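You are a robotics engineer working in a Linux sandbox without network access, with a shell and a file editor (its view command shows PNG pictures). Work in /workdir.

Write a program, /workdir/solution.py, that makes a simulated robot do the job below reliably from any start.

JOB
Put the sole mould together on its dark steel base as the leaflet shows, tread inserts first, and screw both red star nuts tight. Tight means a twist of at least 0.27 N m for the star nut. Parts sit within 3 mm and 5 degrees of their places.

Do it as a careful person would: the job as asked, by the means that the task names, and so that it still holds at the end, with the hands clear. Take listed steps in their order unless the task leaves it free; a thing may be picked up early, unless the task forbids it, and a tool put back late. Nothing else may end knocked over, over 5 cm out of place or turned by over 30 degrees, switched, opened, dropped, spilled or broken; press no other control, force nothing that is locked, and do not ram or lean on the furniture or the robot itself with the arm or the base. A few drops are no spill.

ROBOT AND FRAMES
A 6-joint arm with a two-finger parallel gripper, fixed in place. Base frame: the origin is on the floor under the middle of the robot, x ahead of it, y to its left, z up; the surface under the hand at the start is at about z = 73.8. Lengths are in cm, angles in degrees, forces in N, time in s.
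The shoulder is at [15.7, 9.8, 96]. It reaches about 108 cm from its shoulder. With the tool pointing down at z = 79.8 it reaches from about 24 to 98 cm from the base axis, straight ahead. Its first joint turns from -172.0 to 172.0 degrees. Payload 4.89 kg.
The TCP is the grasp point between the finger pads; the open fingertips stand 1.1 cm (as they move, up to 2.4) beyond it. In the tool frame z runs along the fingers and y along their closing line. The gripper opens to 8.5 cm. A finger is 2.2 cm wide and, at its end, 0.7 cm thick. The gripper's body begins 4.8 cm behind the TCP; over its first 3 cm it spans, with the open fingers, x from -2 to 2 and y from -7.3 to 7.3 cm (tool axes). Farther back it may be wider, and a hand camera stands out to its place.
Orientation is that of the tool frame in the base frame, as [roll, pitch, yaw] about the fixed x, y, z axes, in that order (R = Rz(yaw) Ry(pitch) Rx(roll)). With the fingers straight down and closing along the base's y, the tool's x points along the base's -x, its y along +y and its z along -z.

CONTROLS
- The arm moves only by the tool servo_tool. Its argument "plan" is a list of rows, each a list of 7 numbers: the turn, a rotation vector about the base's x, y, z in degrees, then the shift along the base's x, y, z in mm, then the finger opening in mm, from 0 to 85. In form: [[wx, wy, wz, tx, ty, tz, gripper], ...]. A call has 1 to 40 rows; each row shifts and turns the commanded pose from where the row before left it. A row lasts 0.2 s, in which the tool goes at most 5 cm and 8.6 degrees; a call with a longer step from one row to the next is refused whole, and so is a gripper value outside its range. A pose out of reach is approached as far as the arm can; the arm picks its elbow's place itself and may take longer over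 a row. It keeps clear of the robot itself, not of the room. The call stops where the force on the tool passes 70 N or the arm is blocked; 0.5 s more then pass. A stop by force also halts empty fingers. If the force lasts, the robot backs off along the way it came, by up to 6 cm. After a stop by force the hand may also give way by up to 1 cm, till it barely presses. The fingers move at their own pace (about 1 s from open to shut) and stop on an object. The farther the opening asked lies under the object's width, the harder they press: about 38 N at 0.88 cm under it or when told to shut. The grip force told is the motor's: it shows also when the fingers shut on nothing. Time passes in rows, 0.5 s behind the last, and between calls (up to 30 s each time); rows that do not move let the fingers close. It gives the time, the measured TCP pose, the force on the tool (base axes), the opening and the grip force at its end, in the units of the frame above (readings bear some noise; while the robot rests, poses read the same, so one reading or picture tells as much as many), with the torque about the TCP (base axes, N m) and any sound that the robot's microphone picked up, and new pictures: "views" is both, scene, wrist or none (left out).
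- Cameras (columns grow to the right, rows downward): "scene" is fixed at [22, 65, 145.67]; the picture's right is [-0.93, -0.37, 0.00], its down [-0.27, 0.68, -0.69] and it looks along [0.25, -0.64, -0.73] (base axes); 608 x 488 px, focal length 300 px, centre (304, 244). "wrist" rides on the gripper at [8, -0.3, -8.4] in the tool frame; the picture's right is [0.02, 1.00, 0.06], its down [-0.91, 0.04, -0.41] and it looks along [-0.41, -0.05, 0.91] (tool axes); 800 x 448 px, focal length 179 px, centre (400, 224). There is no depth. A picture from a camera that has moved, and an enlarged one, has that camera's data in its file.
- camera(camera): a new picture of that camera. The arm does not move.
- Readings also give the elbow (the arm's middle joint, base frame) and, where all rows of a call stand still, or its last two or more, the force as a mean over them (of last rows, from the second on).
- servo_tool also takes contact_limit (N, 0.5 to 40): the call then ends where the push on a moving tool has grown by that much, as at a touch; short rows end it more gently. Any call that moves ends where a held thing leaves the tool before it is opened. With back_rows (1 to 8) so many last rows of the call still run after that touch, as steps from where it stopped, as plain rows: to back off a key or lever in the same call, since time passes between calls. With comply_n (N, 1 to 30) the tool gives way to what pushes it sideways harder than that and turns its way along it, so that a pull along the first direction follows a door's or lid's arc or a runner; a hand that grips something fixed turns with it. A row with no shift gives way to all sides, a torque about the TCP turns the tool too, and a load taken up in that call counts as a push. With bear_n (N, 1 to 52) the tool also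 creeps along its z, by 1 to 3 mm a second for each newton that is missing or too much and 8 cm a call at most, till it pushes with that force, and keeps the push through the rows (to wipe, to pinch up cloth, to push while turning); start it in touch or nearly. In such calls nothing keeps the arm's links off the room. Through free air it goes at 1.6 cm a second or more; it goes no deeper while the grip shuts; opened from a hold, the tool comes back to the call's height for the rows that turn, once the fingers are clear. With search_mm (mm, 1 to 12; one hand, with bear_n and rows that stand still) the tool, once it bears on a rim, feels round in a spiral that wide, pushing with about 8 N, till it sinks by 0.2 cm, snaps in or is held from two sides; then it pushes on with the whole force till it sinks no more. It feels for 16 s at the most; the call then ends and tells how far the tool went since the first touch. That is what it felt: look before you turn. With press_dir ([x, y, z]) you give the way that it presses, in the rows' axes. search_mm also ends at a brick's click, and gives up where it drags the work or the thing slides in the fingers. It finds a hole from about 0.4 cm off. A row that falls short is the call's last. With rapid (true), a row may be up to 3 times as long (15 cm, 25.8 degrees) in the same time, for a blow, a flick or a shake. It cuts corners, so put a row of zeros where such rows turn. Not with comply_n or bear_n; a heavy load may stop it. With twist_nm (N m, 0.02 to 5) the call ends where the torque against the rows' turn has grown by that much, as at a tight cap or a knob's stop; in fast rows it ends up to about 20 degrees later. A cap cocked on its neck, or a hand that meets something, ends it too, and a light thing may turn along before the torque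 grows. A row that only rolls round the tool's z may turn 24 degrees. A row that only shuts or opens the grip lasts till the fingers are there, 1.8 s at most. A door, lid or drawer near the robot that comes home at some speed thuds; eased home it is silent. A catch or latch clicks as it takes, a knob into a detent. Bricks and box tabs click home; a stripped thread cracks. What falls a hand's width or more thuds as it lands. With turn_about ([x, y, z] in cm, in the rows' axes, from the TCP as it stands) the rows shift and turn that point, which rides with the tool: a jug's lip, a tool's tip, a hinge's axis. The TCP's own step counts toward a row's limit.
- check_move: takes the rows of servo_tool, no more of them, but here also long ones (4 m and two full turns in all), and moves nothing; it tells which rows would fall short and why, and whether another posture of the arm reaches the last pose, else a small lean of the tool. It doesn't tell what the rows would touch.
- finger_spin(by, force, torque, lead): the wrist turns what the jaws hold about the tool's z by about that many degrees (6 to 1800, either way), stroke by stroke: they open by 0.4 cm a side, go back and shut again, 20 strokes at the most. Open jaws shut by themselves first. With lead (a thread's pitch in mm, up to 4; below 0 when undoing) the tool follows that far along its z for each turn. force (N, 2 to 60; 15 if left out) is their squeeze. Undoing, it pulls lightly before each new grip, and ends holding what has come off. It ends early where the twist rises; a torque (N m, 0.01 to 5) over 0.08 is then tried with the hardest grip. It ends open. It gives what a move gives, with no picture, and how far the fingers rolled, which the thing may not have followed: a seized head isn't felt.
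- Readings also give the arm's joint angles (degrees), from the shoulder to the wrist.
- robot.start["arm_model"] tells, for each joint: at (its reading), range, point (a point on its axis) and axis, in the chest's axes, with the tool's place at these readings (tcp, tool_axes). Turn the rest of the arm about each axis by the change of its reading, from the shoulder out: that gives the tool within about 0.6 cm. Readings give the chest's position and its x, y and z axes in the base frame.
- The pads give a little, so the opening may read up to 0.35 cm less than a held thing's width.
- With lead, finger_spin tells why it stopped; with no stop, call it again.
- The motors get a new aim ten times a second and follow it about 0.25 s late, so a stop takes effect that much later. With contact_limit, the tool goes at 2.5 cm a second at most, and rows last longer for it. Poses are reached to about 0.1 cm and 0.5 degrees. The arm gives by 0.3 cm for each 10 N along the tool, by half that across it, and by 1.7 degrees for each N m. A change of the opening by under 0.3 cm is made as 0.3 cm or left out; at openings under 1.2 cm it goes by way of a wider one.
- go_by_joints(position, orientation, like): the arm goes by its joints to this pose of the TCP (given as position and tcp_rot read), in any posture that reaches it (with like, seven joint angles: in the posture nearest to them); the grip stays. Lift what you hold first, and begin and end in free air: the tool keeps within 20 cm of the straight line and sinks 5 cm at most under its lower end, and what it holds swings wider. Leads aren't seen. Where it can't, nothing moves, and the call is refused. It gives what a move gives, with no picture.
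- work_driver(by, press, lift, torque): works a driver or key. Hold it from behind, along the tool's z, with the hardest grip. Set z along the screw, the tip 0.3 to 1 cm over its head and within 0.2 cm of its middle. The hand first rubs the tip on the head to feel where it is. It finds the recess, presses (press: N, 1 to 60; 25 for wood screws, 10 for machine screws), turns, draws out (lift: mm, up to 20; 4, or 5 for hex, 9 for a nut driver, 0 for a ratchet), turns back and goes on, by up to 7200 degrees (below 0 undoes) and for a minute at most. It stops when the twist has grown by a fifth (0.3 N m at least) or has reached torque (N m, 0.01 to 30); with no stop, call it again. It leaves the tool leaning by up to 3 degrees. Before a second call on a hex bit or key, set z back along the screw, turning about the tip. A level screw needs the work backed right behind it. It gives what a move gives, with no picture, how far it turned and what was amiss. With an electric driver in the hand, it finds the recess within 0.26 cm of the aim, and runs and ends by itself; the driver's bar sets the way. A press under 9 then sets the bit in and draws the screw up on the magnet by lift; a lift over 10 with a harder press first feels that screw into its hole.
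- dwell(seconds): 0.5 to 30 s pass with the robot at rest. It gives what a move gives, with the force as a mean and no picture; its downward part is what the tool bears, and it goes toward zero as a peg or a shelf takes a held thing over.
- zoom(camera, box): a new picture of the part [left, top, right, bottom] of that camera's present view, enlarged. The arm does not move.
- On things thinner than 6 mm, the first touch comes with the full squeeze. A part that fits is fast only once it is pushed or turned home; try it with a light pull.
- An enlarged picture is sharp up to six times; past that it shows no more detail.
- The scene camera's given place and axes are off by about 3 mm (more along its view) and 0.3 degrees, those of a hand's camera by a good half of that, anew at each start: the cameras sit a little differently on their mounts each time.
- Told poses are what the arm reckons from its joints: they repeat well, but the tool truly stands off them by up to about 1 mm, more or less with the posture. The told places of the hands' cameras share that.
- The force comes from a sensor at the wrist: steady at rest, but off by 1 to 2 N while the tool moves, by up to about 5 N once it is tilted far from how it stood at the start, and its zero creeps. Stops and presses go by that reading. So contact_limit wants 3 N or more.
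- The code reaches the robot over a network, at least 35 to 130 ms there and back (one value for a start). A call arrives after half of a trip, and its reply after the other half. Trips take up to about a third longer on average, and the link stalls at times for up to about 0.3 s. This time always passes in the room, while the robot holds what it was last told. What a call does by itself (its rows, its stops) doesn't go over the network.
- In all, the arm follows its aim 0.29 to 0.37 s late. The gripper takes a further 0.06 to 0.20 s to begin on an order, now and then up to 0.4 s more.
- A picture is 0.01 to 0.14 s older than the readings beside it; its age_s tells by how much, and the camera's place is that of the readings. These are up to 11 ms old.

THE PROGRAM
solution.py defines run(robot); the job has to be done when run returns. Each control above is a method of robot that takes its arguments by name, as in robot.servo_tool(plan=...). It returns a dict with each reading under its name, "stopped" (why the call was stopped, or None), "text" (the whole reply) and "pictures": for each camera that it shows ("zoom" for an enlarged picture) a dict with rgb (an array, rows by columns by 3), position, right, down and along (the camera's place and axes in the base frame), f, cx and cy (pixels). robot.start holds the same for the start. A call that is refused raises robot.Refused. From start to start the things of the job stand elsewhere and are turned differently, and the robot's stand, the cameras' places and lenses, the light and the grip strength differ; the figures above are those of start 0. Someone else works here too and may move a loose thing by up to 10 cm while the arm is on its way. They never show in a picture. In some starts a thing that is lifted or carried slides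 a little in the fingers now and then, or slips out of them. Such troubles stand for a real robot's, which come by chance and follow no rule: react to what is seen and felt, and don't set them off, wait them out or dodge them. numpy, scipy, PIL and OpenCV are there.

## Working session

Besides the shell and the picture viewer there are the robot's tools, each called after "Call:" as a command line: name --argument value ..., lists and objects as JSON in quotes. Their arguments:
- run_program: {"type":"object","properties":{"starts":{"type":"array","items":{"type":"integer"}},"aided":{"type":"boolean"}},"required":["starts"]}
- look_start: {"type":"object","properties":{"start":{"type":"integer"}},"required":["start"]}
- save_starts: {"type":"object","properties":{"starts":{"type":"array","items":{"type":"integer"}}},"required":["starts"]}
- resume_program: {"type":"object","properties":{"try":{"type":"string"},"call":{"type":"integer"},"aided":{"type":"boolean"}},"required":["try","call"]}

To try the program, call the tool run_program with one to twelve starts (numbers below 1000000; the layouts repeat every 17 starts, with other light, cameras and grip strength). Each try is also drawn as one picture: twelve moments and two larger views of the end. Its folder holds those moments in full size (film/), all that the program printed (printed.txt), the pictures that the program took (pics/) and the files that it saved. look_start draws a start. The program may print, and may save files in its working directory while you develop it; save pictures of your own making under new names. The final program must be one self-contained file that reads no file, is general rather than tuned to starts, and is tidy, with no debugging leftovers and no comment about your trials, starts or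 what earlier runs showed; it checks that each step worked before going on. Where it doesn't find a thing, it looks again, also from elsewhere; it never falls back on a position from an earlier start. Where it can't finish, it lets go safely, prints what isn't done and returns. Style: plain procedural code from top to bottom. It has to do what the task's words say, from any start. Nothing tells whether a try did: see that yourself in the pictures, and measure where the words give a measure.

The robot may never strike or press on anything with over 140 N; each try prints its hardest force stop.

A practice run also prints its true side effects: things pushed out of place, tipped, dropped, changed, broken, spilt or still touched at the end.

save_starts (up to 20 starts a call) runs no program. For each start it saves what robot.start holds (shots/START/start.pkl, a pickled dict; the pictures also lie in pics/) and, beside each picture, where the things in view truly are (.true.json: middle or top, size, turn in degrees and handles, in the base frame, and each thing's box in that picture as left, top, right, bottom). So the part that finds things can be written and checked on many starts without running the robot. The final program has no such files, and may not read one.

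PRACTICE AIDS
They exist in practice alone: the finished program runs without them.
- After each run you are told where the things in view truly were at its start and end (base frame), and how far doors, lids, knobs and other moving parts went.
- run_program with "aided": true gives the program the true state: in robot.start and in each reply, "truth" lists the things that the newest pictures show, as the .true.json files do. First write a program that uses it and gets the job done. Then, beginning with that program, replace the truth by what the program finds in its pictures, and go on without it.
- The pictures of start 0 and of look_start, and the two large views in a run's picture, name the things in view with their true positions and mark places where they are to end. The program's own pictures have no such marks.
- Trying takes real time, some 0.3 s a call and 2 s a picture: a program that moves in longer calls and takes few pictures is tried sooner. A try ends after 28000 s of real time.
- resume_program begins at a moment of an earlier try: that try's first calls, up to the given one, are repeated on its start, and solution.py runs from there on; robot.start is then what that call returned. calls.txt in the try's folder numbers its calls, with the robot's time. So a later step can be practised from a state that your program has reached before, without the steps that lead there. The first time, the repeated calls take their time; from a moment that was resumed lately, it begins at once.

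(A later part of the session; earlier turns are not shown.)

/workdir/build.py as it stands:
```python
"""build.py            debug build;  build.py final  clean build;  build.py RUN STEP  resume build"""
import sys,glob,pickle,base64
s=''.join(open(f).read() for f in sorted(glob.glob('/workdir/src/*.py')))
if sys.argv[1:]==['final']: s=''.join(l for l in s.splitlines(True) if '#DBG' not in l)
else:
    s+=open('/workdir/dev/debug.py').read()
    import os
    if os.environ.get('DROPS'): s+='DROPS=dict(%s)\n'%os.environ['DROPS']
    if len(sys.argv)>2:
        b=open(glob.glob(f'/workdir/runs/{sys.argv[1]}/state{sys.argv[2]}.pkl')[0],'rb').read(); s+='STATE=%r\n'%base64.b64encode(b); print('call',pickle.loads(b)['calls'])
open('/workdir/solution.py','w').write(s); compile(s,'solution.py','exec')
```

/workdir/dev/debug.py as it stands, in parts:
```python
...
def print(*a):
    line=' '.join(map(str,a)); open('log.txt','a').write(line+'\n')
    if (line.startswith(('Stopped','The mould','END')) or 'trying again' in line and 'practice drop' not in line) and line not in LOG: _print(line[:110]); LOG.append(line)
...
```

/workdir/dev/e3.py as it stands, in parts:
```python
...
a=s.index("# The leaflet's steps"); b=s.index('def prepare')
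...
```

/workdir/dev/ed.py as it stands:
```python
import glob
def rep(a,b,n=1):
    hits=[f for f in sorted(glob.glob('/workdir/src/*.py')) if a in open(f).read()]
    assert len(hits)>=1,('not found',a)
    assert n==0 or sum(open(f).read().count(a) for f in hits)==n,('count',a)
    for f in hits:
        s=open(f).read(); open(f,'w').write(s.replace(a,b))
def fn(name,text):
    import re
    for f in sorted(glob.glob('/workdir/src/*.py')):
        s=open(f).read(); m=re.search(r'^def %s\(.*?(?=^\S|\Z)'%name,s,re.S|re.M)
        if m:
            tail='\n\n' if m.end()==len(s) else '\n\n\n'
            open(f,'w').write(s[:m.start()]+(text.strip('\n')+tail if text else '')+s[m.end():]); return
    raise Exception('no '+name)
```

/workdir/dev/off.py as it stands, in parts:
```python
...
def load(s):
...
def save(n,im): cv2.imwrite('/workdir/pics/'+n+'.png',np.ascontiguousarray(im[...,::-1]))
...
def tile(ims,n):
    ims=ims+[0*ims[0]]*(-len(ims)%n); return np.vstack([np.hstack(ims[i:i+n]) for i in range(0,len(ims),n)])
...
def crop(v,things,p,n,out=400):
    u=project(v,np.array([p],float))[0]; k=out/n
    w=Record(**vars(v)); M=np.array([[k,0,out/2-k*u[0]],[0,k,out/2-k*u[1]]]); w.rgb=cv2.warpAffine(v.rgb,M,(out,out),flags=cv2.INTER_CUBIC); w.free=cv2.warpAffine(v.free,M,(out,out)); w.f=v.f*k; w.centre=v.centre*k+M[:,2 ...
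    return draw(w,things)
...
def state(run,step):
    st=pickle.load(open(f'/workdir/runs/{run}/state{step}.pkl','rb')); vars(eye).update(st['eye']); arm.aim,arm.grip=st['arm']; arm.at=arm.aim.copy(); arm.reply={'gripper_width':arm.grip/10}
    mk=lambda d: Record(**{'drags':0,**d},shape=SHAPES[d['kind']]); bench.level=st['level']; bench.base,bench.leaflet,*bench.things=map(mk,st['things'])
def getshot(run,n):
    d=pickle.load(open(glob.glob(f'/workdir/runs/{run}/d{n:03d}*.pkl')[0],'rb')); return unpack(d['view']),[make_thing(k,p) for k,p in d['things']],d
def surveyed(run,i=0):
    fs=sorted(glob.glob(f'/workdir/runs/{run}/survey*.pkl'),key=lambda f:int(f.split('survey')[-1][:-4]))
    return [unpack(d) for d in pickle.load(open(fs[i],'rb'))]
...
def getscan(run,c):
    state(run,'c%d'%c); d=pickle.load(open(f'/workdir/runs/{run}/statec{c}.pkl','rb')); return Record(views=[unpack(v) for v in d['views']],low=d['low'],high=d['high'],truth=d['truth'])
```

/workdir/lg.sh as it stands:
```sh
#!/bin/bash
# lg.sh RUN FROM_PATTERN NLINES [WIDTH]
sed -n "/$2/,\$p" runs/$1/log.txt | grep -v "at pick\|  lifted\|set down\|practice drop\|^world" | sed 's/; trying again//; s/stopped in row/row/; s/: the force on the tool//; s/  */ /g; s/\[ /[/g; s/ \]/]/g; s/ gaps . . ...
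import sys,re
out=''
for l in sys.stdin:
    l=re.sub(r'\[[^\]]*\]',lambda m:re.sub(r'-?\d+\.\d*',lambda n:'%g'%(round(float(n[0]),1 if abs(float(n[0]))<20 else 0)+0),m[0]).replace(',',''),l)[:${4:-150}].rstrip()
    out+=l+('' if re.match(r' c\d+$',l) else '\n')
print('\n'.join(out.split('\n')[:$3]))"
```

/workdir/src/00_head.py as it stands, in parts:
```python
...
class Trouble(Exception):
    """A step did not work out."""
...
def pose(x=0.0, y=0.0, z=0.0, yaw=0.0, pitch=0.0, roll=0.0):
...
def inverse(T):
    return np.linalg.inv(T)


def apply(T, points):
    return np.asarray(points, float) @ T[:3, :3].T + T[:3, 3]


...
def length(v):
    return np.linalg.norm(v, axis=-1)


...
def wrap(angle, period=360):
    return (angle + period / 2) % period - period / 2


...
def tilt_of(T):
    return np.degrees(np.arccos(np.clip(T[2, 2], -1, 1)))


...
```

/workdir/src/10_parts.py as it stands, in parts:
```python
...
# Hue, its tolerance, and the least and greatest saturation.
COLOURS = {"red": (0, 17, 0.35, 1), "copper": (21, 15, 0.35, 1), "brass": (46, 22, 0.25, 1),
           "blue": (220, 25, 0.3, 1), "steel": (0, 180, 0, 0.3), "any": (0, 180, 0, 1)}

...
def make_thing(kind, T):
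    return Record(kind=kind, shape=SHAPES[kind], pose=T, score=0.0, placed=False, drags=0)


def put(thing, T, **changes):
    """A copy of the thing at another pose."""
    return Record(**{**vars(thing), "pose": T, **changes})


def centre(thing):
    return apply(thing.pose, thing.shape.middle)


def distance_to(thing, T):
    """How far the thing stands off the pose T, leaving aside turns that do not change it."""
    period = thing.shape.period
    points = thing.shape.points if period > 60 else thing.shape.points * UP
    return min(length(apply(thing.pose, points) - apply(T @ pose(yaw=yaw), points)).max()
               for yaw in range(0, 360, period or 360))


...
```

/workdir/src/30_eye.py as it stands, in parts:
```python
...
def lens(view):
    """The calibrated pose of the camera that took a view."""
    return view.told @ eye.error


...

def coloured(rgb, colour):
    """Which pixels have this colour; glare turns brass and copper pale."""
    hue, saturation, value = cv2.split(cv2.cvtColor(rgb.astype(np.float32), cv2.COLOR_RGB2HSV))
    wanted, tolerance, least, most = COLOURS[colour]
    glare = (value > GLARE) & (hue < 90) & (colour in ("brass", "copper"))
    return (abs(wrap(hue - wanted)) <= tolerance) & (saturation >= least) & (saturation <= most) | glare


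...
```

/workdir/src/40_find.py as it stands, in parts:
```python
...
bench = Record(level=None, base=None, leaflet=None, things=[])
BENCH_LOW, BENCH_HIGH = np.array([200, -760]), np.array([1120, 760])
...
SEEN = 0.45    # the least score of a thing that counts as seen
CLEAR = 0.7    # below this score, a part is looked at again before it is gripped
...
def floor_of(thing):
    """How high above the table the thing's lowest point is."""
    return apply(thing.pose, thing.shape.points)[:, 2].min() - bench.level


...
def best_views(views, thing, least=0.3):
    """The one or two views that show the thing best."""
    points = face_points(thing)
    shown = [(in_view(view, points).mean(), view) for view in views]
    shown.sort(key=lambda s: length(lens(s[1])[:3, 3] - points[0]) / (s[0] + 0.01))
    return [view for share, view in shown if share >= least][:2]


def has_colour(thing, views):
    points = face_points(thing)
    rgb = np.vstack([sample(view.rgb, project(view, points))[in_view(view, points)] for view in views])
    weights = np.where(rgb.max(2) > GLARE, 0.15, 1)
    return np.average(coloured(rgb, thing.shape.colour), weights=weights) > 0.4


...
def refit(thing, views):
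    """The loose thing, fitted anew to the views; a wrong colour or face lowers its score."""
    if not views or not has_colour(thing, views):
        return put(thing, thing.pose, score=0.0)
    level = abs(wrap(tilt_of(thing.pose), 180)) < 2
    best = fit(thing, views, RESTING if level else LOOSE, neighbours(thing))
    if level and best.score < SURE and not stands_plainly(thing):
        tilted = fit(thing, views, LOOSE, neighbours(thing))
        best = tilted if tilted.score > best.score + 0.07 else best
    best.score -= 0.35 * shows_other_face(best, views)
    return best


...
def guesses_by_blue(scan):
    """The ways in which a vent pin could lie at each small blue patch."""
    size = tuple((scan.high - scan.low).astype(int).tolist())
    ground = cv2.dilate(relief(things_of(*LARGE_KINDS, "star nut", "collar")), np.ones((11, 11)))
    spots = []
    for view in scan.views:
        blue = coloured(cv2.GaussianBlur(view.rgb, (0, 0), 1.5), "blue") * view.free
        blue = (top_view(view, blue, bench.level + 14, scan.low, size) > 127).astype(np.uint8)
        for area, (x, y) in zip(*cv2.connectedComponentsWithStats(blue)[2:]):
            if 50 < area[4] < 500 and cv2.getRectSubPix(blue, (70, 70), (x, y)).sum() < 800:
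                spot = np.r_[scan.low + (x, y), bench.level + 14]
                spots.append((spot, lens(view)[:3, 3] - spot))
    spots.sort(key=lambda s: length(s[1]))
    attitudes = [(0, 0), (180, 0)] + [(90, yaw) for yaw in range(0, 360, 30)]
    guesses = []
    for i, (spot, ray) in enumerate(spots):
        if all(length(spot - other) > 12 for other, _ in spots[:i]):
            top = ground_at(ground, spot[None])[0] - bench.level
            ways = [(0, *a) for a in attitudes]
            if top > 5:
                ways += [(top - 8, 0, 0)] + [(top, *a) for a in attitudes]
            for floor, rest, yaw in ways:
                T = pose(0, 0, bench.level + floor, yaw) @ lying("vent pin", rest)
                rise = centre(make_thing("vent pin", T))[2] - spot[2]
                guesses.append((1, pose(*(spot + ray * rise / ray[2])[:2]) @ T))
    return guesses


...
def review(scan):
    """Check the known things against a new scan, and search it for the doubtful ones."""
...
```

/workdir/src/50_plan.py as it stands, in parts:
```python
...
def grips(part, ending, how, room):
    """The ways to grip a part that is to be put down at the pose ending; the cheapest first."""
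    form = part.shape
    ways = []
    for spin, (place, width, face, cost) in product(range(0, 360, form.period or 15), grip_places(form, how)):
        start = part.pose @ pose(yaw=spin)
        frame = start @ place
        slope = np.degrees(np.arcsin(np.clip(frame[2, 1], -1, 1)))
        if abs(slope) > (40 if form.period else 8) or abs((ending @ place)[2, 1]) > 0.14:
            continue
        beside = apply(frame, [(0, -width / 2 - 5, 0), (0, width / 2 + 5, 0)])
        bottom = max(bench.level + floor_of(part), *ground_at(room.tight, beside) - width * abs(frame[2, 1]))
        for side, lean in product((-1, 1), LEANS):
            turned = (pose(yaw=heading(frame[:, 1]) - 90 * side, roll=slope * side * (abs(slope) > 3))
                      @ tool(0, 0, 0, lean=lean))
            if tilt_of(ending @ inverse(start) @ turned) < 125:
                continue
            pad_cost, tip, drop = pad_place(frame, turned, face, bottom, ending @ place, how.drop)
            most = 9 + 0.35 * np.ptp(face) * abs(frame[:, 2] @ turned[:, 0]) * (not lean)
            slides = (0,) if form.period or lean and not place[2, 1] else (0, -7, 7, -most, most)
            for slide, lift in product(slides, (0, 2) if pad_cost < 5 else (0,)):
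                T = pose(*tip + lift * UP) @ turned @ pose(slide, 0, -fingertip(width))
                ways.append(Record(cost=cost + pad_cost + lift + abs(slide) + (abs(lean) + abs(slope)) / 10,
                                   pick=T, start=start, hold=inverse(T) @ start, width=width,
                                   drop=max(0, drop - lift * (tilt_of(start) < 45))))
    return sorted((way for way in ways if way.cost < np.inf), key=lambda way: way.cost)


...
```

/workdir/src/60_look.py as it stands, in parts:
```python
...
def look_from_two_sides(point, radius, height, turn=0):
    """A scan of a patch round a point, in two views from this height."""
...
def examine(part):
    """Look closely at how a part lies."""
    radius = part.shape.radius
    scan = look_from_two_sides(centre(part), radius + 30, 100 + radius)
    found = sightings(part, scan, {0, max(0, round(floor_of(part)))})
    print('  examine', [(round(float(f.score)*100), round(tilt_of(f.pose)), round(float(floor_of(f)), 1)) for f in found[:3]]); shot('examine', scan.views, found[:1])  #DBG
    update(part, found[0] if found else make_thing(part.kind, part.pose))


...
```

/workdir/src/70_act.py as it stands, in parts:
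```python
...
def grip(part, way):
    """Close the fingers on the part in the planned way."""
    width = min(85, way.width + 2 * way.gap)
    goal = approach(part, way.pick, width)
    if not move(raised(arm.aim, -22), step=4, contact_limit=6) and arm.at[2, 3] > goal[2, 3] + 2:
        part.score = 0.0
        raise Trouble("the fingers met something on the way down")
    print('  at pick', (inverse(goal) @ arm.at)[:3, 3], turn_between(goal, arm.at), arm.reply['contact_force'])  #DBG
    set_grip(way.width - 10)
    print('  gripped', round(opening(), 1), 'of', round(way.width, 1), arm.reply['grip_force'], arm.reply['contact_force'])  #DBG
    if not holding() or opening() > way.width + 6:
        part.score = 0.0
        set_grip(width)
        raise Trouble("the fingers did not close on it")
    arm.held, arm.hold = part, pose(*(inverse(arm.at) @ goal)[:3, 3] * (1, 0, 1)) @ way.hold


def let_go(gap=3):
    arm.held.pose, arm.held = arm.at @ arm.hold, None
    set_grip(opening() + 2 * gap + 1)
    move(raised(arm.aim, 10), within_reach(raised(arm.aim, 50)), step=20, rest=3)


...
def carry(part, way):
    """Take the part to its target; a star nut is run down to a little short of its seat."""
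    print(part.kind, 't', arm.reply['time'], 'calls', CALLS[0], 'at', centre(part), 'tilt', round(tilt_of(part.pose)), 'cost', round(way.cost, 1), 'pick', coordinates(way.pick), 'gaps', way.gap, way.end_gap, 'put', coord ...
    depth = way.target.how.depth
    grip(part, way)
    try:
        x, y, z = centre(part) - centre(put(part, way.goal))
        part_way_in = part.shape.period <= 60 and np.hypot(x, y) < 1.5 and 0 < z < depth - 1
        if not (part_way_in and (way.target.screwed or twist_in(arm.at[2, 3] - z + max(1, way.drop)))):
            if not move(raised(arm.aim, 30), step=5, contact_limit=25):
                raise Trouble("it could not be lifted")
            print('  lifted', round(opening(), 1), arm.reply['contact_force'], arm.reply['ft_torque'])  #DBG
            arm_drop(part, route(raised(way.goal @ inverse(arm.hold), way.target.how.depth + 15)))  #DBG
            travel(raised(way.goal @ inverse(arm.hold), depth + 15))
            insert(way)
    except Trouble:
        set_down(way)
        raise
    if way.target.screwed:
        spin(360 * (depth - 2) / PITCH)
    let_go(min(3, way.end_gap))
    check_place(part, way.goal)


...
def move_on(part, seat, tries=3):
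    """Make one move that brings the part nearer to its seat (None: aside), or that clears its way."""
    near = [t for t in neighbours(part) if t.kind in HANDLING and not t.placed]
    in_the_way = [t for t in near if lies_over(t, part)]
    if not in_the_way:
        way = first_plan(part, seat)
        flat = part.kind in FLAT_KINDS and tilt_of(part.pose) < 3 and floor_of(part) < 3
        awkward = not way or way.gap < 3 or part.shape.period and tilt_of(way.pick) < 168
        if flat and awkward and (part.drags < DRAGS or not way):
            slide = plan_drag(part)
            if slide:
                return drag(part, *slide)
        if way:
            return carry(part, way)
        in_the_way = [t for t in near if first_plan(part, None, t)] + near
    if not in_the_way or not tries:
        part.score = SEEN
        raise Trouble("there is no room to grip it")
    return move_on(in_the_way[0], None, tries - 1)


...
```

```bash
cd /workdir/dev && cat > e.py <<'E'
from ed import *
rep('''COLOURS = {"red": (0, 17, 0.35, 1), "copper": (21, 15, 0.35, 1), "brass": (46, 22, 0.25, 1),
           "blue": (220, 25, 0.3, 1),''','''COLOURS = {"red": (1, 18, 0.33, 1), "copper": (21, 17, 0.33, 1), "brass": (46, 23, 0.23, 1),
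           "blue": (220, 25, 0.2, 1),''')
rep('def coloured(rgb, colour):\n    """Which pixels have this colour; glare turns brass and copper pale."""','def coloured(rgb, colour, margin=0.0):\n    """Which pixels have this colour, saturated by a margin; glare turns brass and copper pale."""')
rep('''    return (abs(wrap(hue - wanted)) <= tolerance) & (saturation >= least) & (saturation <= most) | glare
''','''    saturated = (saturation >= least + margin) & (saturation <= most)
    return (abs(wrap(hue - wanted)) <= tolerance) & saturated | glare
''')
rep('''    for view in scan.views:
        blue = coloured(cv2.GaussianBlur(view.rgb, (0, 0), 1.5), "blue") * view.free
''','''    for view, margin in product(scan.views, (0.1, 0.02, 0.2)):
        blue = coloured(cv2.GaussianBlur(view.rgb, (0, 0), 1.5), "blue", margin) * view.free
''')
rep('''    """The loose thing, fitted anew to the views; a wrong colour or face lowers its score."""
    if not views or not has_colour(thing, views):
        return put(thing, thing.pose, score=0.0)
''','''    """The loose thing, fitted anew to the views. One that is not yet known must have its colour."""
    if not views or thing.score < CLEAR and not has_colour(thing, views):
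        return put(thing, thing.pose, score=0.0)
''')
rep('placed=False, drags=0)','placed=False, drags=0, failed_grips=[])')
rep('''    width = min(85, way.width + 2 * way.gap)
    goal = approach''','''    width = min(85, way.width + 2 * way.gap)
    part.failed_grips.append(way.pick)    # until the part has been put down
    goal = approach''')
rep('''    let_go(min(3, way.end_gap))
''','''    let_go(min(3, way.end_gap))
    part.failed_grips.clear()
''')
rep('''            most = 9 + 0.35''','''            failures = sum(np.sum(turned[:3, :3] * T[:3, :3]) > 2.5 for T in part.failed_grips[1:])
            turn_cost = (abs(lean) + abs(slope)) / 10 + 2 * failures
            most = 9 + 0.35''')
rep('cost=cost + pad_cost + lift + abs(slide) + (abs(lean) + abs(slope)) / 10,','cost=cost + pad_cost + turn_cost + lift + abs(slide),')
rep('scan = look_from_two_sides(centre(part), radius + 30, 100 + radius)','scan = look_from_two_sides(centre(part), radius + 30, 100 + radius, 35 * len(part.failed_grips[1:]))')
E
python e.py; sed -i "s/{'drags':0,\*\*d}/{'drags':0,'failed_grips':[],**d}/" off.py debug.py; cat t16.py
```

```text
from off import *
for run in sys.argv[1:]:
    state(run,0); V=surveyed(run); old=bench.things; bench.things=[]; t0=time.time(); review(Record(views=V,low=BENCH_LOW,high=BENCH_HIGH))
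    print(run,round(time.time()-t0),len(bench.things),'low',[(t.kind,round(float(t.score),2)) for t in bench.things if t.score<.75],'changed',[(t.kind,centre(t).round().tolist(),round(tilt_of(t.pose))) for t in bench.things if min([distance_to(t,o.pose) for o in old if o.kind==t.kind],default=9)>3 and t.kind!='rack'])
print(resource.getrusage(0).ru_maxrss//1000)
```

```bash
cd /workdir/dev && cat > t16.py <<'E'
from off import *
for run in sys.argv[1:]:
    run=os.path.basename(run); state(run,0); old=bench.things
    cs=sorted(int(f.split('statec')[-1][:-4]) for f in glob.glob(f'../runs/{run}/statec*.pkl'))
    V=surveyed(run) if glob.glob(f'../runs/{run}/survey*') else getscan(run,cs[0]).views
    bench.things=[]; t0=time.time(); review(Record(views=V,low=BENCH_LOW,high=BENCH_HIGH))
    print(run,round(time.time()-t0),len(bench.things),'low',[(t.kind,round(float(t.score),2)) for t in bench.things if t.score<.7],'changed',[(t.kind,centre(t).round().tolist(),round(tilt_of(t.pose))) for t in bench.things if min([distance_to(t,o.pose) for o in old if o.kind==t.kind],default=9)>3 and t.kind!='rack'],flush=True)
E
python t16.py ../runs/030* ../runs/022* > /tmp/a.txt 2>&1 & python t16.py ../runs/026* ../runs/025* > /tmp/b.txt 2>&1; wait; cat /tmp/a.txt /tmp/b.txt
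```

```text
030_start57 29 20 low [] changed []
030_start58 41 20 low [('vent pin', 0.45)] changed [('vent pin', [656.0, 238.0, 762.0], 85)]
030_start59 24 20 low [] changed []
030_start60 23 20 low [] changed []
030_start61 30 20 low [] changed []
030_start62 23 20 low [] changed []
022_start27 23 20 low [] changed []
022_start29 24 20 low [] changed []
022_start30 25 20 low [] changed []
022_start31 24 20 low [] changed []
022_start33 32 20 low [('orange wall', 0.69)] changed []
026_start51 27 20 low [] changed []
026_start52 26 20 low [] changed []
026_start53 24 20 low [] changed []
026_start54 23 20 low [] changed []
026_start55 34 20 low [('rack', 0.69)] changed []
026_start56 31 20 low [] changed []
025_start31 23 20 low [] changed []
025_start33 33 20 low [('orange wall', 0.66)] changed []
025_start35 24 20 low [] changed []
025_start38 26 20 low [] changed []
025_start42 25 20 low [] changed []
025_start49 22 20 low [] changed []
```

```bash
cd /workdir && grep "^world" runs/030_start58/log.txt; ./lg.sh 030_start58 "^world" 200 | grep -B3 -A3 "^vent" | head -30; cd dev; cat > t43.py <<'E'
from off import *
run='030_start58'; state(run,0); P=min([t for t in bench.things if t.kind=='vent pin'],key=lambda t:length(centre(t)[:2]-(656,238))); print(P.score,tilt_of(P.pose),floor_of(P))
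cs=sorted(int(f.split('statec')[-1][:-4]) for f in glob.glob(f'../runs/{run}/statec*.pkl'))
V=getscan(run,cs[0]).views; ims=[crop(v,[P],centre(P),int(v.f/length(lens(v)[:3,3]-centre(P))*70)) for v in best_views(V,P)]
f=sorted(glob.glob(f'../runs/{run}/d*_examine_ventpin.pkl'))[:2]
for g in f:
    v,T,d=getshot(run,int(os.path.basename(g)[1:4])); ims.append(crop(v,T,centre(T[0]),300))
save('t',tile(ims,4))
E
python t43.py
```

```text
world 19 leaflet 0.90 missing ['vent pin'] odd [] min score 0.75
 c297 examine [(89 0 38) (88 0 38) (86 0 38)]
== step 11 calls 297 real 472 cpu 80 MB 274
 c301 examine [(100 0 -0.5) (100 0 -0.5) (36 87 1.6)]
vent pin @ 301 at [681 -508 757] tilt 0 cost 3.6 pick [681 -508 775 -45 0 0] put [612 -80 814 -74 0 0]
 close look 0.97 [0.1 0 0] [0 0 0]
 gripped 14.0 of 13.9 38.2 [1.1 0.6 0.2]
 hold 0.91 [-0.5 0.2 -0.1] [0 -1 0] 14.0
--
 c325 examine [(99 0 37) (99 0 37) (99 0 37)]
== step 12 calls 325 real 506 cpu 83 MB 274
 c329 c333 examine [(81 89 -0.1) (80 89 -0.1) (47 98 -0.7)]
vent pin @ 333 at [720 -178 750] tilt 89 cost 3.0 pick [719 -178 773 0 0 0] put [495 -353 773 -53 0.7 -0.1]
 close look 0.89 [0.3 0.4 0.1] [-0.1 0 0]
 gripped 13.6 of 13.9 38.4 [1.1 0.4 0.3]
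 hold 0.83 [0.4 0.1 0.3] [0 0.5 0] 13.6
 down [495 -355] 0.8 [0.5 1 2.6] [-0.1 0.2 0] None 597.1
 after 0.87 [-0.1 -0.9 0] [0 0 0]
 c357 examine [(85 89 0.2) (84 89 0.2) (60 95 -0.2)]
vent pin @ 357 at [496 -355 751] tilt 89 cost 22.5 pick [505 -368 768 -53 53 0] put [605 -199 812 61 -36 0]
 close look 0.93 [-0.2 0.1 -0.9] [0.6 0.6 0.1]
 gripped 13.6 of 13.9 40.3 [0.7 0.8 0.6]
 hold 0.92 [0 0.2 0.2] [0 0.4 0] 13.6
--
 after 0.18 [2.8 0.7 0] [0 0 0]
 c381 examine [(58 90 45) (54 89 57) (51 31 41)]
 c385 examine [(81 90 46) (81 90 46) (74 95 46)]
vent pin @ 385 at [571 -215 797] tilt 90 cost 19.9 pick [570 -205 816 -86 -37 0] put [507 -370 767 -53 53 0]
 close look 0.96 [0.2 0.3 -0.1] [1.1 0.1 -0.4]
 gripped 14.0 of 13.9 40.3 [1.5 0.6 0.4]
 hold 0.97 [-0.2 -0.1 -0.1] [0 0.3 0] 14.0
0.9701492537313433 0.000783138973250443 -0.06733290279078119
```

View /workdir/pics/t.png

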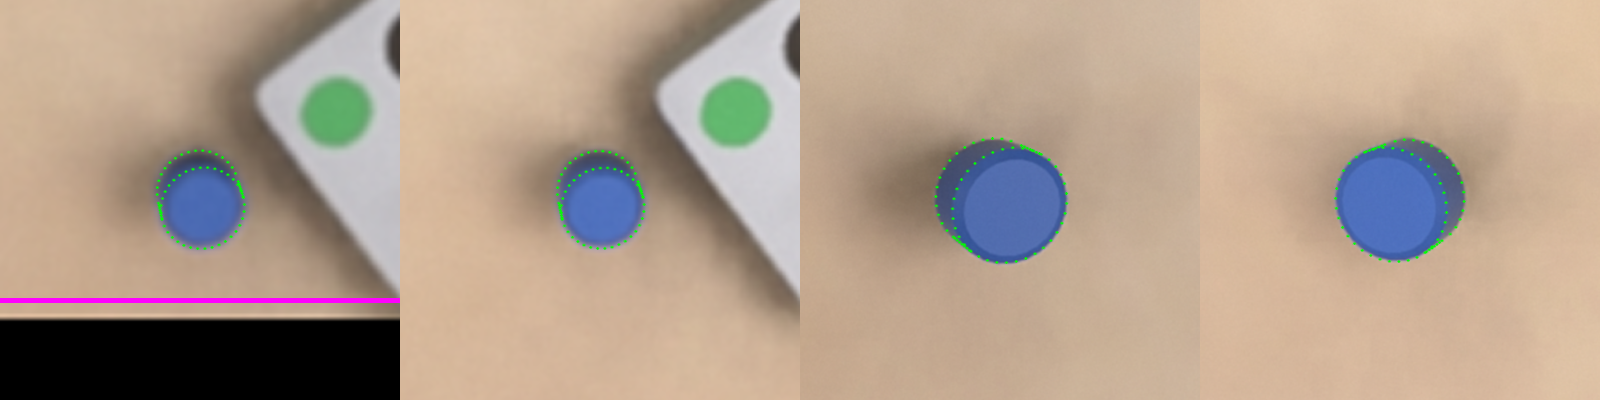

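```bash
cd /workdir/dev; cat > t43.py <<'E'
from off import *
run='030_start58'; state(run,0); old=bench.things
cs=sorted(int(f.split('statec')[-1][:-4]) for f in glob.glob(f'../runs/{run}/statec*.pkl'))
V=getscan(run,cs[0]).views; P=make_thing('vent pin',pose(656,238,748)); ims=[crop(v,[],centre(P),int(v.f/length(lens(v)[:3,3]-centre(P))*70)) for v in best_views(V,P)]
for g in sorted(glob.glob(f'../runs/{run}/d*_[ph]*_orangewall.pkl'))[:2]:
    v,T,d=getshot(run,int(os.path.basename(g)[1:4])); W=[t for t in old if t.kind=='orange wall'][0]; p=apply(T[0].pose@inverse(W.pose),centre(P)); ims.append(crop(v,T,p,int(v.f/length(lens(v)[:3,3]-p)*90)))
save('t',tile(ims,4))
E
python t43.py; cd ..; grep "!!" runs/030_start58/log.txt; ./lg.sh 030_start58 "^vent pin t.*calls 357" 8; python - <<'E'
import json,glob
for s in sorted(map(int,[d.split('/')[-1] for d in glob.glob('/workdir/shots/*')])):
    o=set()
    for f in glob.glob(f'/workdir/shots/{s}/pics/*.true.json'):
        for t in json.load(open(f))['things']:
            if t.get('tilt',0)>2 and 'leaflet' not in t['name']: o.add((t['name'],t['tilt'],tuple(t['centre'])))
    if o: print(s,s%17,o)
E
```

```text
vent pin @ 357 at [496 -355 751] tilt 89 cost 22.5 pick [505 -368 768 -53 53 0] put [605 -199 812 61 -36 0]
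 close look 0.93 [-0.2 0.1 -0.9] [0.6 0.6 0.1]
 gripped 13.6 of 13.9 40.3 [0.7 0.8 0.6]
 hold 0.92 [0 0.2 0.2] [0 0.4 0] 13.6
 over [605 -199] [0.3 0.1 9.7] [0.4 -0.2 0.1] drop 4.3 [0.7 0.2 -1.6] 631.7
 down [605 -199] 0.5 [1 0.2 -1.7] [0.1 0.1 0.1] None 633.1
 after 0.18 [2.8 0.7 0] [0 0 0]
 c381 examine [(58 90 45) (54 89 57) (51 31 41)]
3 3 {('vent pin', 90, (66.3, -47.7, 75.5))}
6 6 {('vent pin', 180, (56.5, 47.2, 76.0))}
13 13 {('vent pin', 180, (58.2, 41.5, 74.1))}
14 14 {('vent pin', 180, (49.3, 8.5, 74.9))}
15 15 {('vent pin', 90, (62.9, 17.4, 75.0))}
20 3 {('vent pin', 90, (66.5, -47.1, 75.5))}
23 6 {('vent pin', 180, (56.3, 45.7, 76.0))}
24 7 {('vent pin', 32, (65.5, 23.8, 75.8))}
30 13 {('vent pin', 90, (57.6, 41.7, 73.8))}
31 14 {('vent pin', 180, (49.1, 8.4, 74.9))}
32 15 {('vent pin', 90, (70.5, 18.2, 75.0))}
```

View /workdir/pics/t.png

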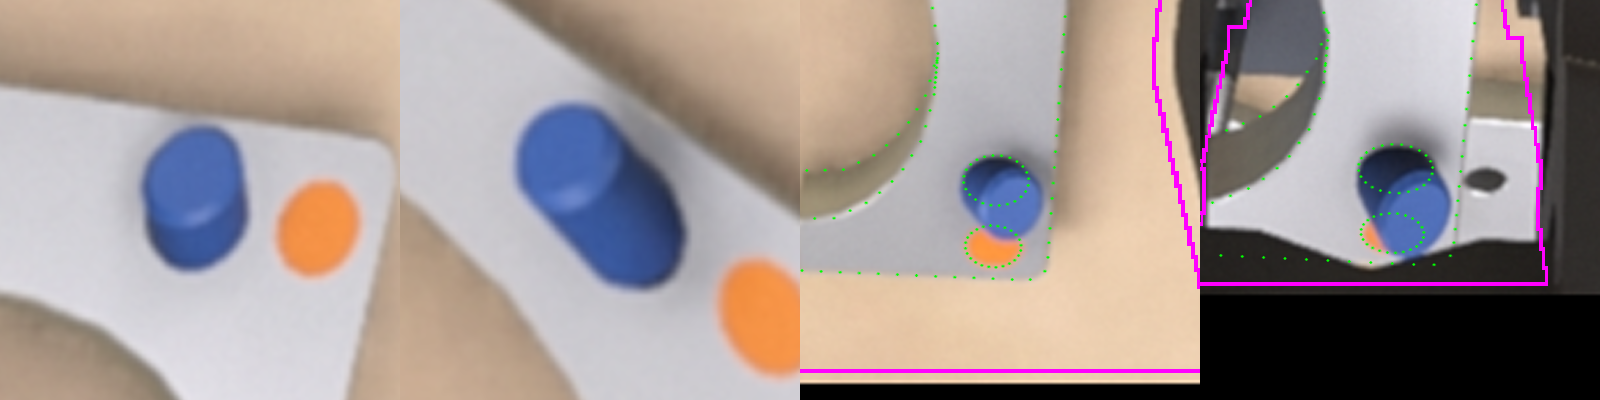

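```bash
cd /workdir; python - <<'E'
import glob,re
for f in sorted(glob.glob('runs/02[1-6]*/log.txt')+glob.glob('runs/03*/log.txt')):
    L=open(f).read().split('\n')
    for i,l in enumerate(L):
        if l.startswith('vent pin t'):
            pick,put=[list(map(float,m.split())) for m in re.findall(r'(?:pick|put) \[([^\]]*)\]',l)]
            blk=[]
            for m in L[i+1:]:
                if not m.startswith(' '): break
                blk.append(m)
            b=' '.join(blk); a=re.search(r'after (\S+)',b)
            if abs(put[4])>15 and a: print(f[5:16],'tilt',re.search(r'tilt (\d+)',l)[1],round(pick[4]),round(put[4]),l[-7:],re.findall(r'drop \S+',b),re.findall(r'down \[.*?\] (\S+)',b),'after',a[1],re.findall(r'examine \[(\(.*?\))',b)[:1])
E
```

```text
022_start29 tilt 90 53 -37 depth 8 ['drop 4.5'] ['0.2'] after 1.0 ['(90, 1, 38.1)']
022_start29 tilt 180 53 -37 depth 0 [] ['-0.3'] after 0.92 ['(85, 88, -0.5)']
022_start29 tilt 88 53 -35 depth 8 ['drop 4.5'] ['-0.5'] after 1.0 ['(100, 0, 37.2)']
023_start19 tilt 90 -37 53 depth 8 ['drop 3.7'] ['-0.5'] after 1.0 ['(100, 0, 37.6)']
023_start20 tilt 90 53 -37 depth 8 ['drop 5.0'] ['-0.4'] after 1.0 ['(99, 0, 37.8)']
023_start30 tilt 90 37 -53 depth 8 ['drop 3.7'] ['-0.2'] after 1.0 ['(100, 0, 37.9)']
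024_start35 tilt 88 53 -35 depth 8 ['drop 5.6'] ['-0.2'] after 1.0 ['(100, 0, 38.2)']
024_start35 tilt 90 -37 53 depth 8 ['drop 3.7'] ['-0.8'] after 1.0 ['(100, 0, 38.0)']
024_start40 tilt 90 53 -37 depth 8 ['drop 4.4', 'drop 4.4', 'drop 4.4'] ['2.7', '2.9', '2.0', '2.8', '3.1', '2.9', '2.8', '2.5', '2.8', '3.2', '-0.3'] after 1.0 ['(100, 0, 37.9)']
025_start31 tilt 180 53 -37 depth 0 [] ['0.1'] after 0.93 ['(100, 0, 0.4)']
025_start31 tilt 89 53 -36 depth 8 ['drop 4.5'] ['2.2', '-0.7'] after 1.0 ['(100, 0, 38.5)']
025_start31 tilt 89 53 -36 depth 8 ['drop 4.3'] ['3.6', '-0.8'] after 1.0 ['(100, 0, 38.2)']
025_start33 tilt 90 37 -53 depth 8 ['drop 3.7'] ['-0.9'] after 1.0 ['(98, 0, 38.0)']
025_start38 tilt 180 53 -37 depth 0 [] ['0.6'] after 0.97 ['(89, 89, -0.2)']
025_start38 tilt 89 53 -36 depth 8 ['drop 4.3'] ['3.8', '-1.0'] after 1.0 ['(100, 0, 38.4)']
026_start54 tilt 90 37 -53 depth 8 ['drop 3.7'] ['0.5'] after 1.0 ['(100, 0, 37.9)']
030_start57 tilt 180 53 -37 depth 0 [] ['-0.4'] after 0.95 ['(82, 89, -0.2)']
030_start57 tilt 89 53 -36 depth 8 ['drop 4.5'] ['-0.4'] after 1.0 ['(100, 0, 38.2)']
030_start58 tilt 89 53 -36 depth 8 ['drop 4.3'] ['0.5'] after 0.18 ['(58, 90, 45.1)']
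030_start58 tilt 90 -37 53 depth 0 [] ['-0.3'] after 1.0 ['(100, 0, -0.0)']
```

```bash
cd /workdir/dev && cat > e.py <<'E'
from ed import *
rep('''                ways += [(top - 8, 0, 0)] + [(top, *a) for a in attitudes]
''','''                ways += [(top, *a) for a in attitudes] + [(top - 8, *a) for a in in_hole]
''')
rep('''    attitudes = [(0, 0), (180, 0)] + [(90, yaw) for yaw in range(0, 360, 30)]
''','''    attitudes = [(0, 0), (180, 0)] + [(90, yaw) for yaw in range(0, 360, 30)]
    in_hole = [(0, 0)] + [(30, yaw) for yaw in range(0, 360, 40)]
''')
rep('''        raise Trouble("there is no room to grip it")
    return move_on(''','''        raise Trouble("there is no room to grip it")
    examine(in_the_way[0])
    return move_on(''')
E
python e.py; python t16.py 030_start58 026_start55 025_start38
```

```text
030_start58 33 20 low [('vent pin', 0.6)] changed [('vent pin', [656.0, 237.0, 761.0], 30)]
026_start55 30 20 low [('rack', 0.69)] changed []
025_start38 22 20 low [] changed []
```

```bash
cd /workdir/dev && cat > e.py <<'E'
from ed import *
rep('''    return move_on(in_the_way[0], None, tries - 1)
''','''    if in_the_way[0].score >= SEEN:
        move_on(in_the_way[0], None, tries - 1)
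''')
E
python e.py; cd ..; python build.py
```

```text
(no output)
```

Call:
run_program --starts '[58,59,63,64,65,66]'

```text
start 58: the program ran to its end; ended at 1260 s after 573 calls; force stops 0; side effects: none; picture: runs/031_start58/film.png
truly, at the start (base frame, cm): toe tread insert middle [48.2, -9.9, 74.7], turned 172.0 degrees; waist tread insert middle [57.0, 14.5, 74.7], turned 94.0 degrees; heel tread insert middle [57.2, 22.5, 74.7], turned 109.0 degrees; copper size slug middle [76.4, -11.6, 74.9], turned 108.0 degrees; green dotted mould wall middle [70.2, -39.4, 75.0], turned -92.0 degrees; orange dotted mould wall middle [68.2, 17.1, 75.0], turned 99.0 degrees; mould top plate middle [51.6, -32.9, 75.5], turned -26.0 degrees; guide pin middle [75.1, 26.5, 77.2], turned -179.0 degrees; guide pin middle [75.2, 21.5, 77.2], turned -179.0 degrees; vent pin middle [65.6, 23.8, 75.8], turned 69.0 degrees; sprue bush middle [46.6, 25.4, 75.9], turned 23.0 degrees; clamp collar middle [71.2, 0.8, 74.7], turned -116.0 degrees; guide pin middle [80.9, -37.5, 77.2], turned -179.0 degrees; guide pin middle [81.0, -42.5, 77.2], turned -179.0 degrees; vent pin middle [68.0, -50.7, 75.3], turned 46.0 degrees; clamp collar middle [76.6, 34.0, 74.7], turned 64.0 degrees
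truly, at the end (base frame, cm): green dotted mould wall middle [58.3, -13.2, 77.4], turned -89.0 degrees; orange dotted mould wall middle [64.0, -13.1, 77.4], turned -90.0 degrees; mould top plate middle [61.1, -13.2, 79.3], turned -89.0 degrees; guide pin middle [56.6, -6.3, 77.4], turned 136.0 degrees; guide pin middle [65.5, -6.2, 77.4], turned 173.0 degrees; vent pin middle [61.0, -7.9, 79.1], turned -62.0 degrees; sprue bush middle [61.1, -13.2, 80.0], turned -21.0 degrees; guide pin middle [65.6, -20.2, 77.4], turned -179.0 degrees; guide pin middle [56.8, -20.3, 77.4], turned -164.0 degrees; vent pin middle [61.2, -18.3, 79.1], turned 17.0 degrees; clamp collar middle [61.3, -24.4, 79.3], turned 21.0 degrees; star nut middle [61.0, -2.1, 80.8], turned -10.0 degrees; star nut middle [61.3, -24.3, 80.8], turned -88.0 degrees; mould leaflet middle [92.8, -14.5, 87.5], turned -89.0 degrees
heel insert: it is no longer where it was; trying again
The mould is assembled and both star nuts are tight.
END calls 573 real 1143 cpu 119 MB 275

start 59: the program ran to its end; ended at 1262 s after 561 calls; force stops 0; side effects: none; picture: runs/031_start59/film.png
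truly, at the start (base frame, cm): toe tread insert middle [46.7, -4.9, 74.3], turned -5.0 degrees; waist tread insert middle [63.8, 55.0, 74.3], turned -9.0 degrees; heel tread insert middle [39.4, 22.6, 74.3], turned -9.0 degrees; copper size slug middle [86.4, -25.9, 74.5], turned 167.0 degrees; green dotted mould wall middle [55.0, -14.6, 74.5], turned 18.0 degrees; orange dotted mould wall middle [63.7, 38.4, 74.5], turned -84.0 degrees; mould top plate middle [50.2, -38.2, 75.0], turned -94.0 degrees; guide pin middle [68.5, 45.3, 76.7], turned -177.0 degrees; guide pin middle [68.7, 40.3, 76.7], turned -177.0 degrees; vent pin middle [74.2, 32.8, 74.8], turned 8.0 degrees; sprue bush middle [46.3, 49.4, 75.4], turned 2.0 degrees; clamp collar middle [46.6, 44.5, 74.3], turned 64.0 degrees; guide pin middle [76.4, -18.4, 76.7], turned -177.0 degrees; guide pin middle [76.7, -23.4, 76.7], turned -177.0 degrees; clamp collar middle [45.9, 8.7, 74.3], turned -22.0 degrees; star nut middle [34.4, 9.3, 74.9], turned -14.0 degrees
truly, at the end (base frame, cm): green dotted mould wall middle [53.0, 5.0, 76.9], turned -87.0 degrees; orange dotted mould wall middle [58.7, 5.4, 76.9], turned -88.0 degrees; mould top plate middle [55.8, 5.2, 78.8], turned -87.0 degrees; guide pin middle [51.1, 11.9, 76.9], turned 178.0 degrees; guide pin middle [59.9, 12.4, 76.9], turned 171.0 degrees; vent pin middle [55.6, 10.4, 78.6], turned -81.0 degrees; sprue bush middle [55.7, 5.3, 79.5], turned -55.0 degrees; clamp collar middle [56.4, -6.0, 78.9], turned 6.0 degrees; guide pin middle [60.5, -1.6, 76.9], turned -162.0 degrees; guide pin middle [51.8, -2.0, 76.9], turned -162.0 degrees; vent pin middle [56.0, 0.1, 78.6], turned -153.0 degrees; clamp collar middle [55.3, 16.2,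 78.9], turned -20.0 degrees; star nut middle [56.3, -5.9, 80.4], turned 157.0 degrees; star nut middle [55.3, 16.3, 80.3], turned 67.0 degrees; mould leaflet middle [87.3, 6.5, 87.1], turned -89.0 degrees
green wall: the arm was stopped on its way: stopped in row 4: the held thing left the tool; the commanded pose
The mould is assembled and both star nuts are tight.
END calls 561 real 1096 cpu 101 MB 271

start 63: the program ran to its end; ended at 1169 s after 535 calls; force stops 0; side effects: none; picture: runs/031_start63/film.png
truly, at the start (base frame, cm): toe tread insert middle [79.2, 1.4, 73.5], turned 13.0 degrees; waist tread insert middle [89.3, 39.7, 73.5], turned -156.0 degrees; heel tread insert middle [69.8, 37.8, 73.5], turned -171.0 degrees; copper size slug middle [88.2, -38.2, 73.7], turned -48.0 degrees; green dotted mould wall middle [96.3, 24.2, 73.7], turned -113.0 degrees; orange dotted mould wall middle [66.2, -43.2, 73.7], turned -116.0 degrees; mould top plate middle [48.7, -45.8, 74.2], turned -110.0 degrees; guide pin middle [85.1, 29.3, 75.9], turned 174.0 degrees; guide pin middle [84.5, 24.4, 75.9], turned 174.0 degrees; vent pin middle [83.4, 7.0, 74.0], turned 59.0 degrees; sprue bush middle [50.2, 9.9, 74.6], turned 108.0 degrees; clamp collar middle [78.7, -13.1, 73.5], turned -16.0 degrees; guide pin middle [83.0, -34.8, 75.9], turned 174.0 degrees; guide pin middle [82.5, -39.8, 75.9], turned 174.0 degrees; vent pin middle [59.7, -28.1, 74.0], turned -121.0 degrees; clamp collar middle [61.2, 15.5, 73.5], turned -179.0 degrees
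truly, at the end (base frame, cm): green dotted mould wall middle [63.5, -8.1, 76.1], turned -96.0 degrees; orange dotted mould wall middle [69.1, -8.7, 76.1], turned -97.0 degrees; mould top plate middle [66.3, -8.3, 78.0], turned -96.0 degrees; guide pin middle [62.8, -0.9, 76.1], turned 144.0 degrees; guide pin middle [71.5, -1.9, 76.1], turned 162.0 degrees; vent pin middle [66.9, -3.1, 77.8], turned -25.0 degrees; sprue bush middle [66.3, -8.3, 78.7], turned 109.0 degrees; clamp collar middle [65.1, -19.4, 78.1], turned -37.0 degrees; guide pin middle [69.9, -15.8, 76.1], turned 175.0 degrees; guide pin middle [61.2, -14.8, 76.1], turned -172.0 degrees; vent pin middle [65.7, -13.5, 77.8], turned -157.0 degrees; star nut middle [67.5, 2.7, 79.6], turned 178.0 degrees; star nut middle [65.1, -19.4, 79.6], turned 165.0 degrees; mould leaflet middle [95.9, -9.3, 86.3], turned -97.0 degrees
toe insert: the fingers did not close on it; trying again
The mould is assembled and both star nuts are tight.
END calls 535 real 1036 cpu 80 MB 269

start 64: the program ran to its end; ended at 1285 s after 546 calls; force stops 0; side effects: none; picture: runs/031_start64/film.png
truly, at the start (base frame, cm): toe tread insert middle [38.4, 19.3, 73.6], turned -164.0 degrees; waist tread insert middle [50.6, 38.9, 73.6], turned -1.0 degrees; heel tread insert middle [74.2, -19.3, 73.6], turned 100.0 degrees; copper size slug middle [70.9, -13.2, 73.8], turned 84.0 degrees; green dotted mould wall middle [67.7, -41.1, 73.8], turned 74.0 degrees; orange dotted mould wall middle [56.1, 10.9, 73.8], turned -7.0 degrees; mould top plate middle [48.2, -27.0, 74.3], turned -39.0 degrees; guide pin middle [70.7, 32.7, 76.0], turned -177.0 degrees; guide pin middle [71.0, 27.7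, 76.0], turned -177.0 degrees; vent pin middle [58.0, 41.4, 74.1], turned -172.0 degrees; sprue bush middle [50.7, 17.9, 74.7], turned 162.0 degrees; clamp collar middle [82.8, 18.0, 73.6], turned 103.0 degrees; guide pin middle [79.0, -30.9, 76.0], turned -177.0 degrees; guide pin middle [79.3, -35.9, 76.0], turned -177.0 degrees; vent pin middle [66.8, -26.4, 74.1], turned -11.0 degrees; clamp collar middle [65.1, 48.2, 73.6], turned 99.0 degrees
truly, at the end (base frame, cm): green dotted mould wall middle [55.5, -7.6, 76.2], turned -87.0 degrees; orange dotted mould wall middle [61.2, -7.3, 76.2], turned -87.0 degrees; mould top plate middle [58.3, -7.4, 78.1], turned -87.0 degrees; guide pin middle [53.5, -0.7, 76.2], turned 152.0 degrees; guide pin middle [62.3, -0.3, 76.2], turned 151.0 degrees; vent pin middle [58.5, -12.6, 77.9], turned 74.0 degrees; sprue bush middle [58.3, -7.4, 78.8], turned 136.0 degrees; guide pin middle [63.0, -14.2, 76.2], turned -176.0 degrees; guide pin middle [54.3, -14.7, 76.2], turned -164.0 degrees; vent pin middle [58.0, -2.3, 77.9], turned -54.0 degrees; clamp collar middle [58.9, -18.5, 78.2], turned 41.0 degrees; star nut middle [58.9, -18.6, 79.7], turned -8.0 degrees; star nut middle [57.7, 3.6, 79.7], turned 175.0 degrees; mould leaflet middle [89.6, -5.9, 86.4], turned -87.0 degrees
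The mould is assembled and both star nuts are tight.
END calls 546 real 1205 cpu 103 MB 270

start 65: the program ran to its end; ended at 1394 s after 608 calls; force stops 0; side effects: none; picture: runs/031_start65/film.png
truly, at the start (base frame, cm): toe tread insert middle [64.9, 42.1, 74.3], turned 88.0 degrees; waist tread insert middle [85.8, 28.3, 74.3], turned -13.0 degrees; heel tread insert middle [72.9, 1.3, 74.3], turned 137.0 degrees; copper size slug middle [43.1, 28.3, 74.5], turned 57.0 degrees; green dotted mould wall middle [41.9, 3.1, 74.6], turned -34.0 degrees; orange dotted mould wall middle [72.7, -43.2, 74.6], turned -111.0 degrees; mould top plate middle [45.5, -20.7, 75.1], turned -4.0 degrees; guide pin middle [73.2, 40.2, 76.8], turned -178.0 degrees; guide pin middle [73.4, 35.2, 76.8], turned -178.0 degrees; vent pin middle [47.8, 8.4, 74.9], turned 81.0 degrees; sprue bush middle [63.9, 36.5, 75.5], turned -3.0 degrees; clamp collar middle [64.6, 21.6, 74.3], turned 46.0 degrees; guide pin middle [80.7, -23.6, 76.8], turned -178.0 degrees; guide pin middle [80.9, -28.6, 76.8], turned -178.0 degrees; vent pin middle [73.4, -4.4, 74.9], turned -128.0 degrees; clamp collar middle [69.4, 10.1, 74.3], turned 22.0 degrees
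truly, at the end (base frame, cm): green dotted mould wall middle [57.4, 0.1, 77.0], turned -88.0 degrees; orange dotted mould wall middle [63.1, 0.3, 77.0], turned -88.0 degrees; mould top plate middle [60.2, 0.2, 78.9], turned -88.0 degrees; guide pin middle [55.6, 7.0, 77.0], turned 152.0 degrees; guide pin middle [64.4, 7.3, 77.0], turned 152.0 degrees; vent pin middle [60.4, -5.0, 78.7], turned 53.0 degrees; sprue bush middle [60.2, 0.2, 79.6], turned -30.0 degrees; clamp collar middle [60.7, -10.9, 78.9], turned 1.0 degrees; guide pin middle [64.9, -6.7, 77.0], turned -163.0 degrees; guide pin middle [56.1, -7.0, 77.0], turned -178.0 degrees; vent pin middle [59.9, 5.4, 78.7], turned 175.0 degrees; star nut middle [59.8, 11.3, 80.4], turned 1.0 degrees; star nut middle [60.7, -10.9, 80.4], turned -25.0 degrees; mould leaflet middle [91.6, 1.4, 87.2], turned -88.0 degrees
The mould is assembled and both star nuts are tight.
END calls 608 real 1239 cpu 117 MB 270

start 66: the program ran to its end; ended at 1236 s after 555 calls; force stops 0; side effects: none; picture: runs/031_start66/film.png
truly, at the start (base frame, cm): toe tread insert middle [68.6, 36.1, 74.8], turned -152.0 degrees; waist tread insert middle [79.4, 45.1, 74.8], turned 164.0 degrees; heel tread insert middle [91.3, -38.8, 74.8], turned 58.0 degrees; copper size slug middle [54.6, -17.3, 75.0], turned -173.0 degrees; green dotted mould wall middle [75.2, 15.9, 75.0], turned -74.0 degrees; orange dotted mould wall middle [77.4, -41.5, 75.0], turned -88.0 degrees; mould top plate middle [56.6, -48.3, 75.5], turned -54.0 degrees; guide pin middle [83.0, 30.9, 77.2], turned 177.0 degrees; guide pin middle [82.8, 25.9, 77.2], turned 177.0 degrees; vent pin middle [67.8, 16.3, 75.3],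 turned 116.0 degrees; sprue bush middle [71.1, 30.4, 75.9], turned -9.0 degrees; clamp collar middle [77.5, -17.5, 74.8], turned -137.0 degrees; guide pin middle [84.8, -33.3, 77.2], turned 177.0 degrees; guide pin middle [84.6, -38.3, 77.2], turned 177.0 degrees; vent pin middle [62.9, -26.3, 75.3], turned 150.0 degrees; clamp collar middle [75.1, -6.2, 74.8], turned -33.0 degrees
truly, at the end (base frame, cm): green dotted mould wall middle [63.7, -7.6, 77.4], turned -93.0 degrees; orange dotted mould wall middle [69.4, -8.0, 77.4], turned -93.0 degrees; mould top plate middle [66.5, -7.9, 79.3], turned -93.0 degrees; guide pin middle [62.5, -0.6, 77.4], turned 143.0 degrees; guide pin middle [71.3, -1.0, 77.4], turned 147.0 degrees; vent pin middle [66.2, -13.0, 79.1], turned -135.0 degrees; sprue bush middle [66.5, -7.8, 80.0], turned -42.0 degrees; clamp collar middle [66.0, -18.9, 79.4], turned -144.0 degrees; guide pin middle [70.7, -15.1, 77.4], turned -108.0 degrees; guide pin middle [61.8, -14.6, 77.4], turned 177.0 degrees; vent pin middle [66.8, -2.7, 79.1], turned 101.0 degrees; star nut middle [67.1, 3.3, 80.9], turned 127.0 degrees; star nut middle [66.0, -18.9, 80.9], turned 170.0 degrees; mould leaflet middle [93.3, -8.6, 87.6], turned -90.0 degrees
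The mould is assembled and both star nuts are tight.
END calls 555 real 1075 cpu 97 MB 270
```

```bash
cd /workdir; grep -h "^world" runs/02[1-6]*/log.txt runs/03*/log.txt | awk '{print $4}' | sort | head -12 | tr '\n' ' '; echo; grep -h "^base" runs/02[1-6]*/log.txt runs/03*/log.txt | awk '{printf "%.2f\n",$2}' | sort | head -12 | tr '\n' ' '; echo; grep -h "dragged\|^drag" runs/03*/log.txt | sed 's/  */ /g; s/t [0-9.]* calls.*\] \[/[/' | cut -c1-70 | paste - - ; ./lg.sh 031_start58 "^vent pin t" 8; python build.py final; wc -l solution.py; awk 'length>100' solution.py | wc -l; awk 'length>108 {print FILENAME":"FNR": "length}' solution.py | wc -l; python -m pyflakes solution.py; python -m black --version
```

```text
0.67 0.78 0.80 0.81 0.85 0.86 0.86 0.87 0.88 0.88 0.89 0.89 
0.71 0.73 0.74 0.74 0.74 0.74 0.74 0.75 0.75 0.75 0.75 0.75 
drag waist insert [-22.5 -26.81 0. ]	 dragged [-20.09 -25.17 -1.66] [4.2, 2.4, 13.1] None
drag waist insert [-11.97 32.89 0. ]	 dragged [-9.92 31.02 -0.43] [2.4, -5.5, 12.3] None
drag toe insert [ -6.08 -34.47 0. ]	 dragged [ -5.1 -33.84 -0.69] [0.0, 1.1, 12.3] None
drag orange wall [-68.94 -12.16 0. ]	 dragged [-66.44 -11.35 0.11] [5.3, -0.6, 12.1] None
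drag green wall [-17.5 30.31 0. ]	drag green wall [-45. 53.62 0. ]
 dragged [-43.32 52.03 0.26] [1.7, 0.6, 12.3] None	drag green wall [-26.81 -22.5 0. ]
 dragged [-24.65 -21.98 0.51] [5.2, 1.9, 13.1] None	drag waist insert [ 19.1 -108.33 0. ]
 dragged [ 20.43 -106.87 -3.3 ] [-0.3, 3.4, 11.6] None	drag orange wall [-68.94 -12.16 0. ]
 dragged [-67.29 -10.61 0.11] [3.5, 0.9, 12.9] None	drag waist insert [-17.5 30.31 0. ]
 dragged [-15.73 29.99 -1.68] [0.7, -1.7, 12.2] None	
vent pin @ 237 at [656 238 762] tilt 22 cost 6.1 pick [656 238 782 61 0 0] put [556 167 776 3.8 22 0.8]
 close look 1.0 [-0.2 -0.3 -0.4] [0.9 0.5 -2.3]
 gripped 14.0 of 13.9 40.6 [0.7 0.3 -0.1]
 hold 1.0 [-0.1 0 -0.1] [0 -10 0] 14.0
 down [558 168] 0.6 [0.6 0.6 5.5] [-0.1 0.1 0.1] None 432.1
 after 1.0 [0.3 -0.5 0] [0 0 -0.1]
orange wall @ 256 at [675 168 750] tilt 0 cost 6.3 pick [675 155 771 99 0 0] put [652 -116 795 -89 0 0]
 close look 0.89 [0 0.4 0] [0 0 -0.2]
1713 solution.py
54
14
python3.13: No module named pyflakes
python3.13: No module named black
```

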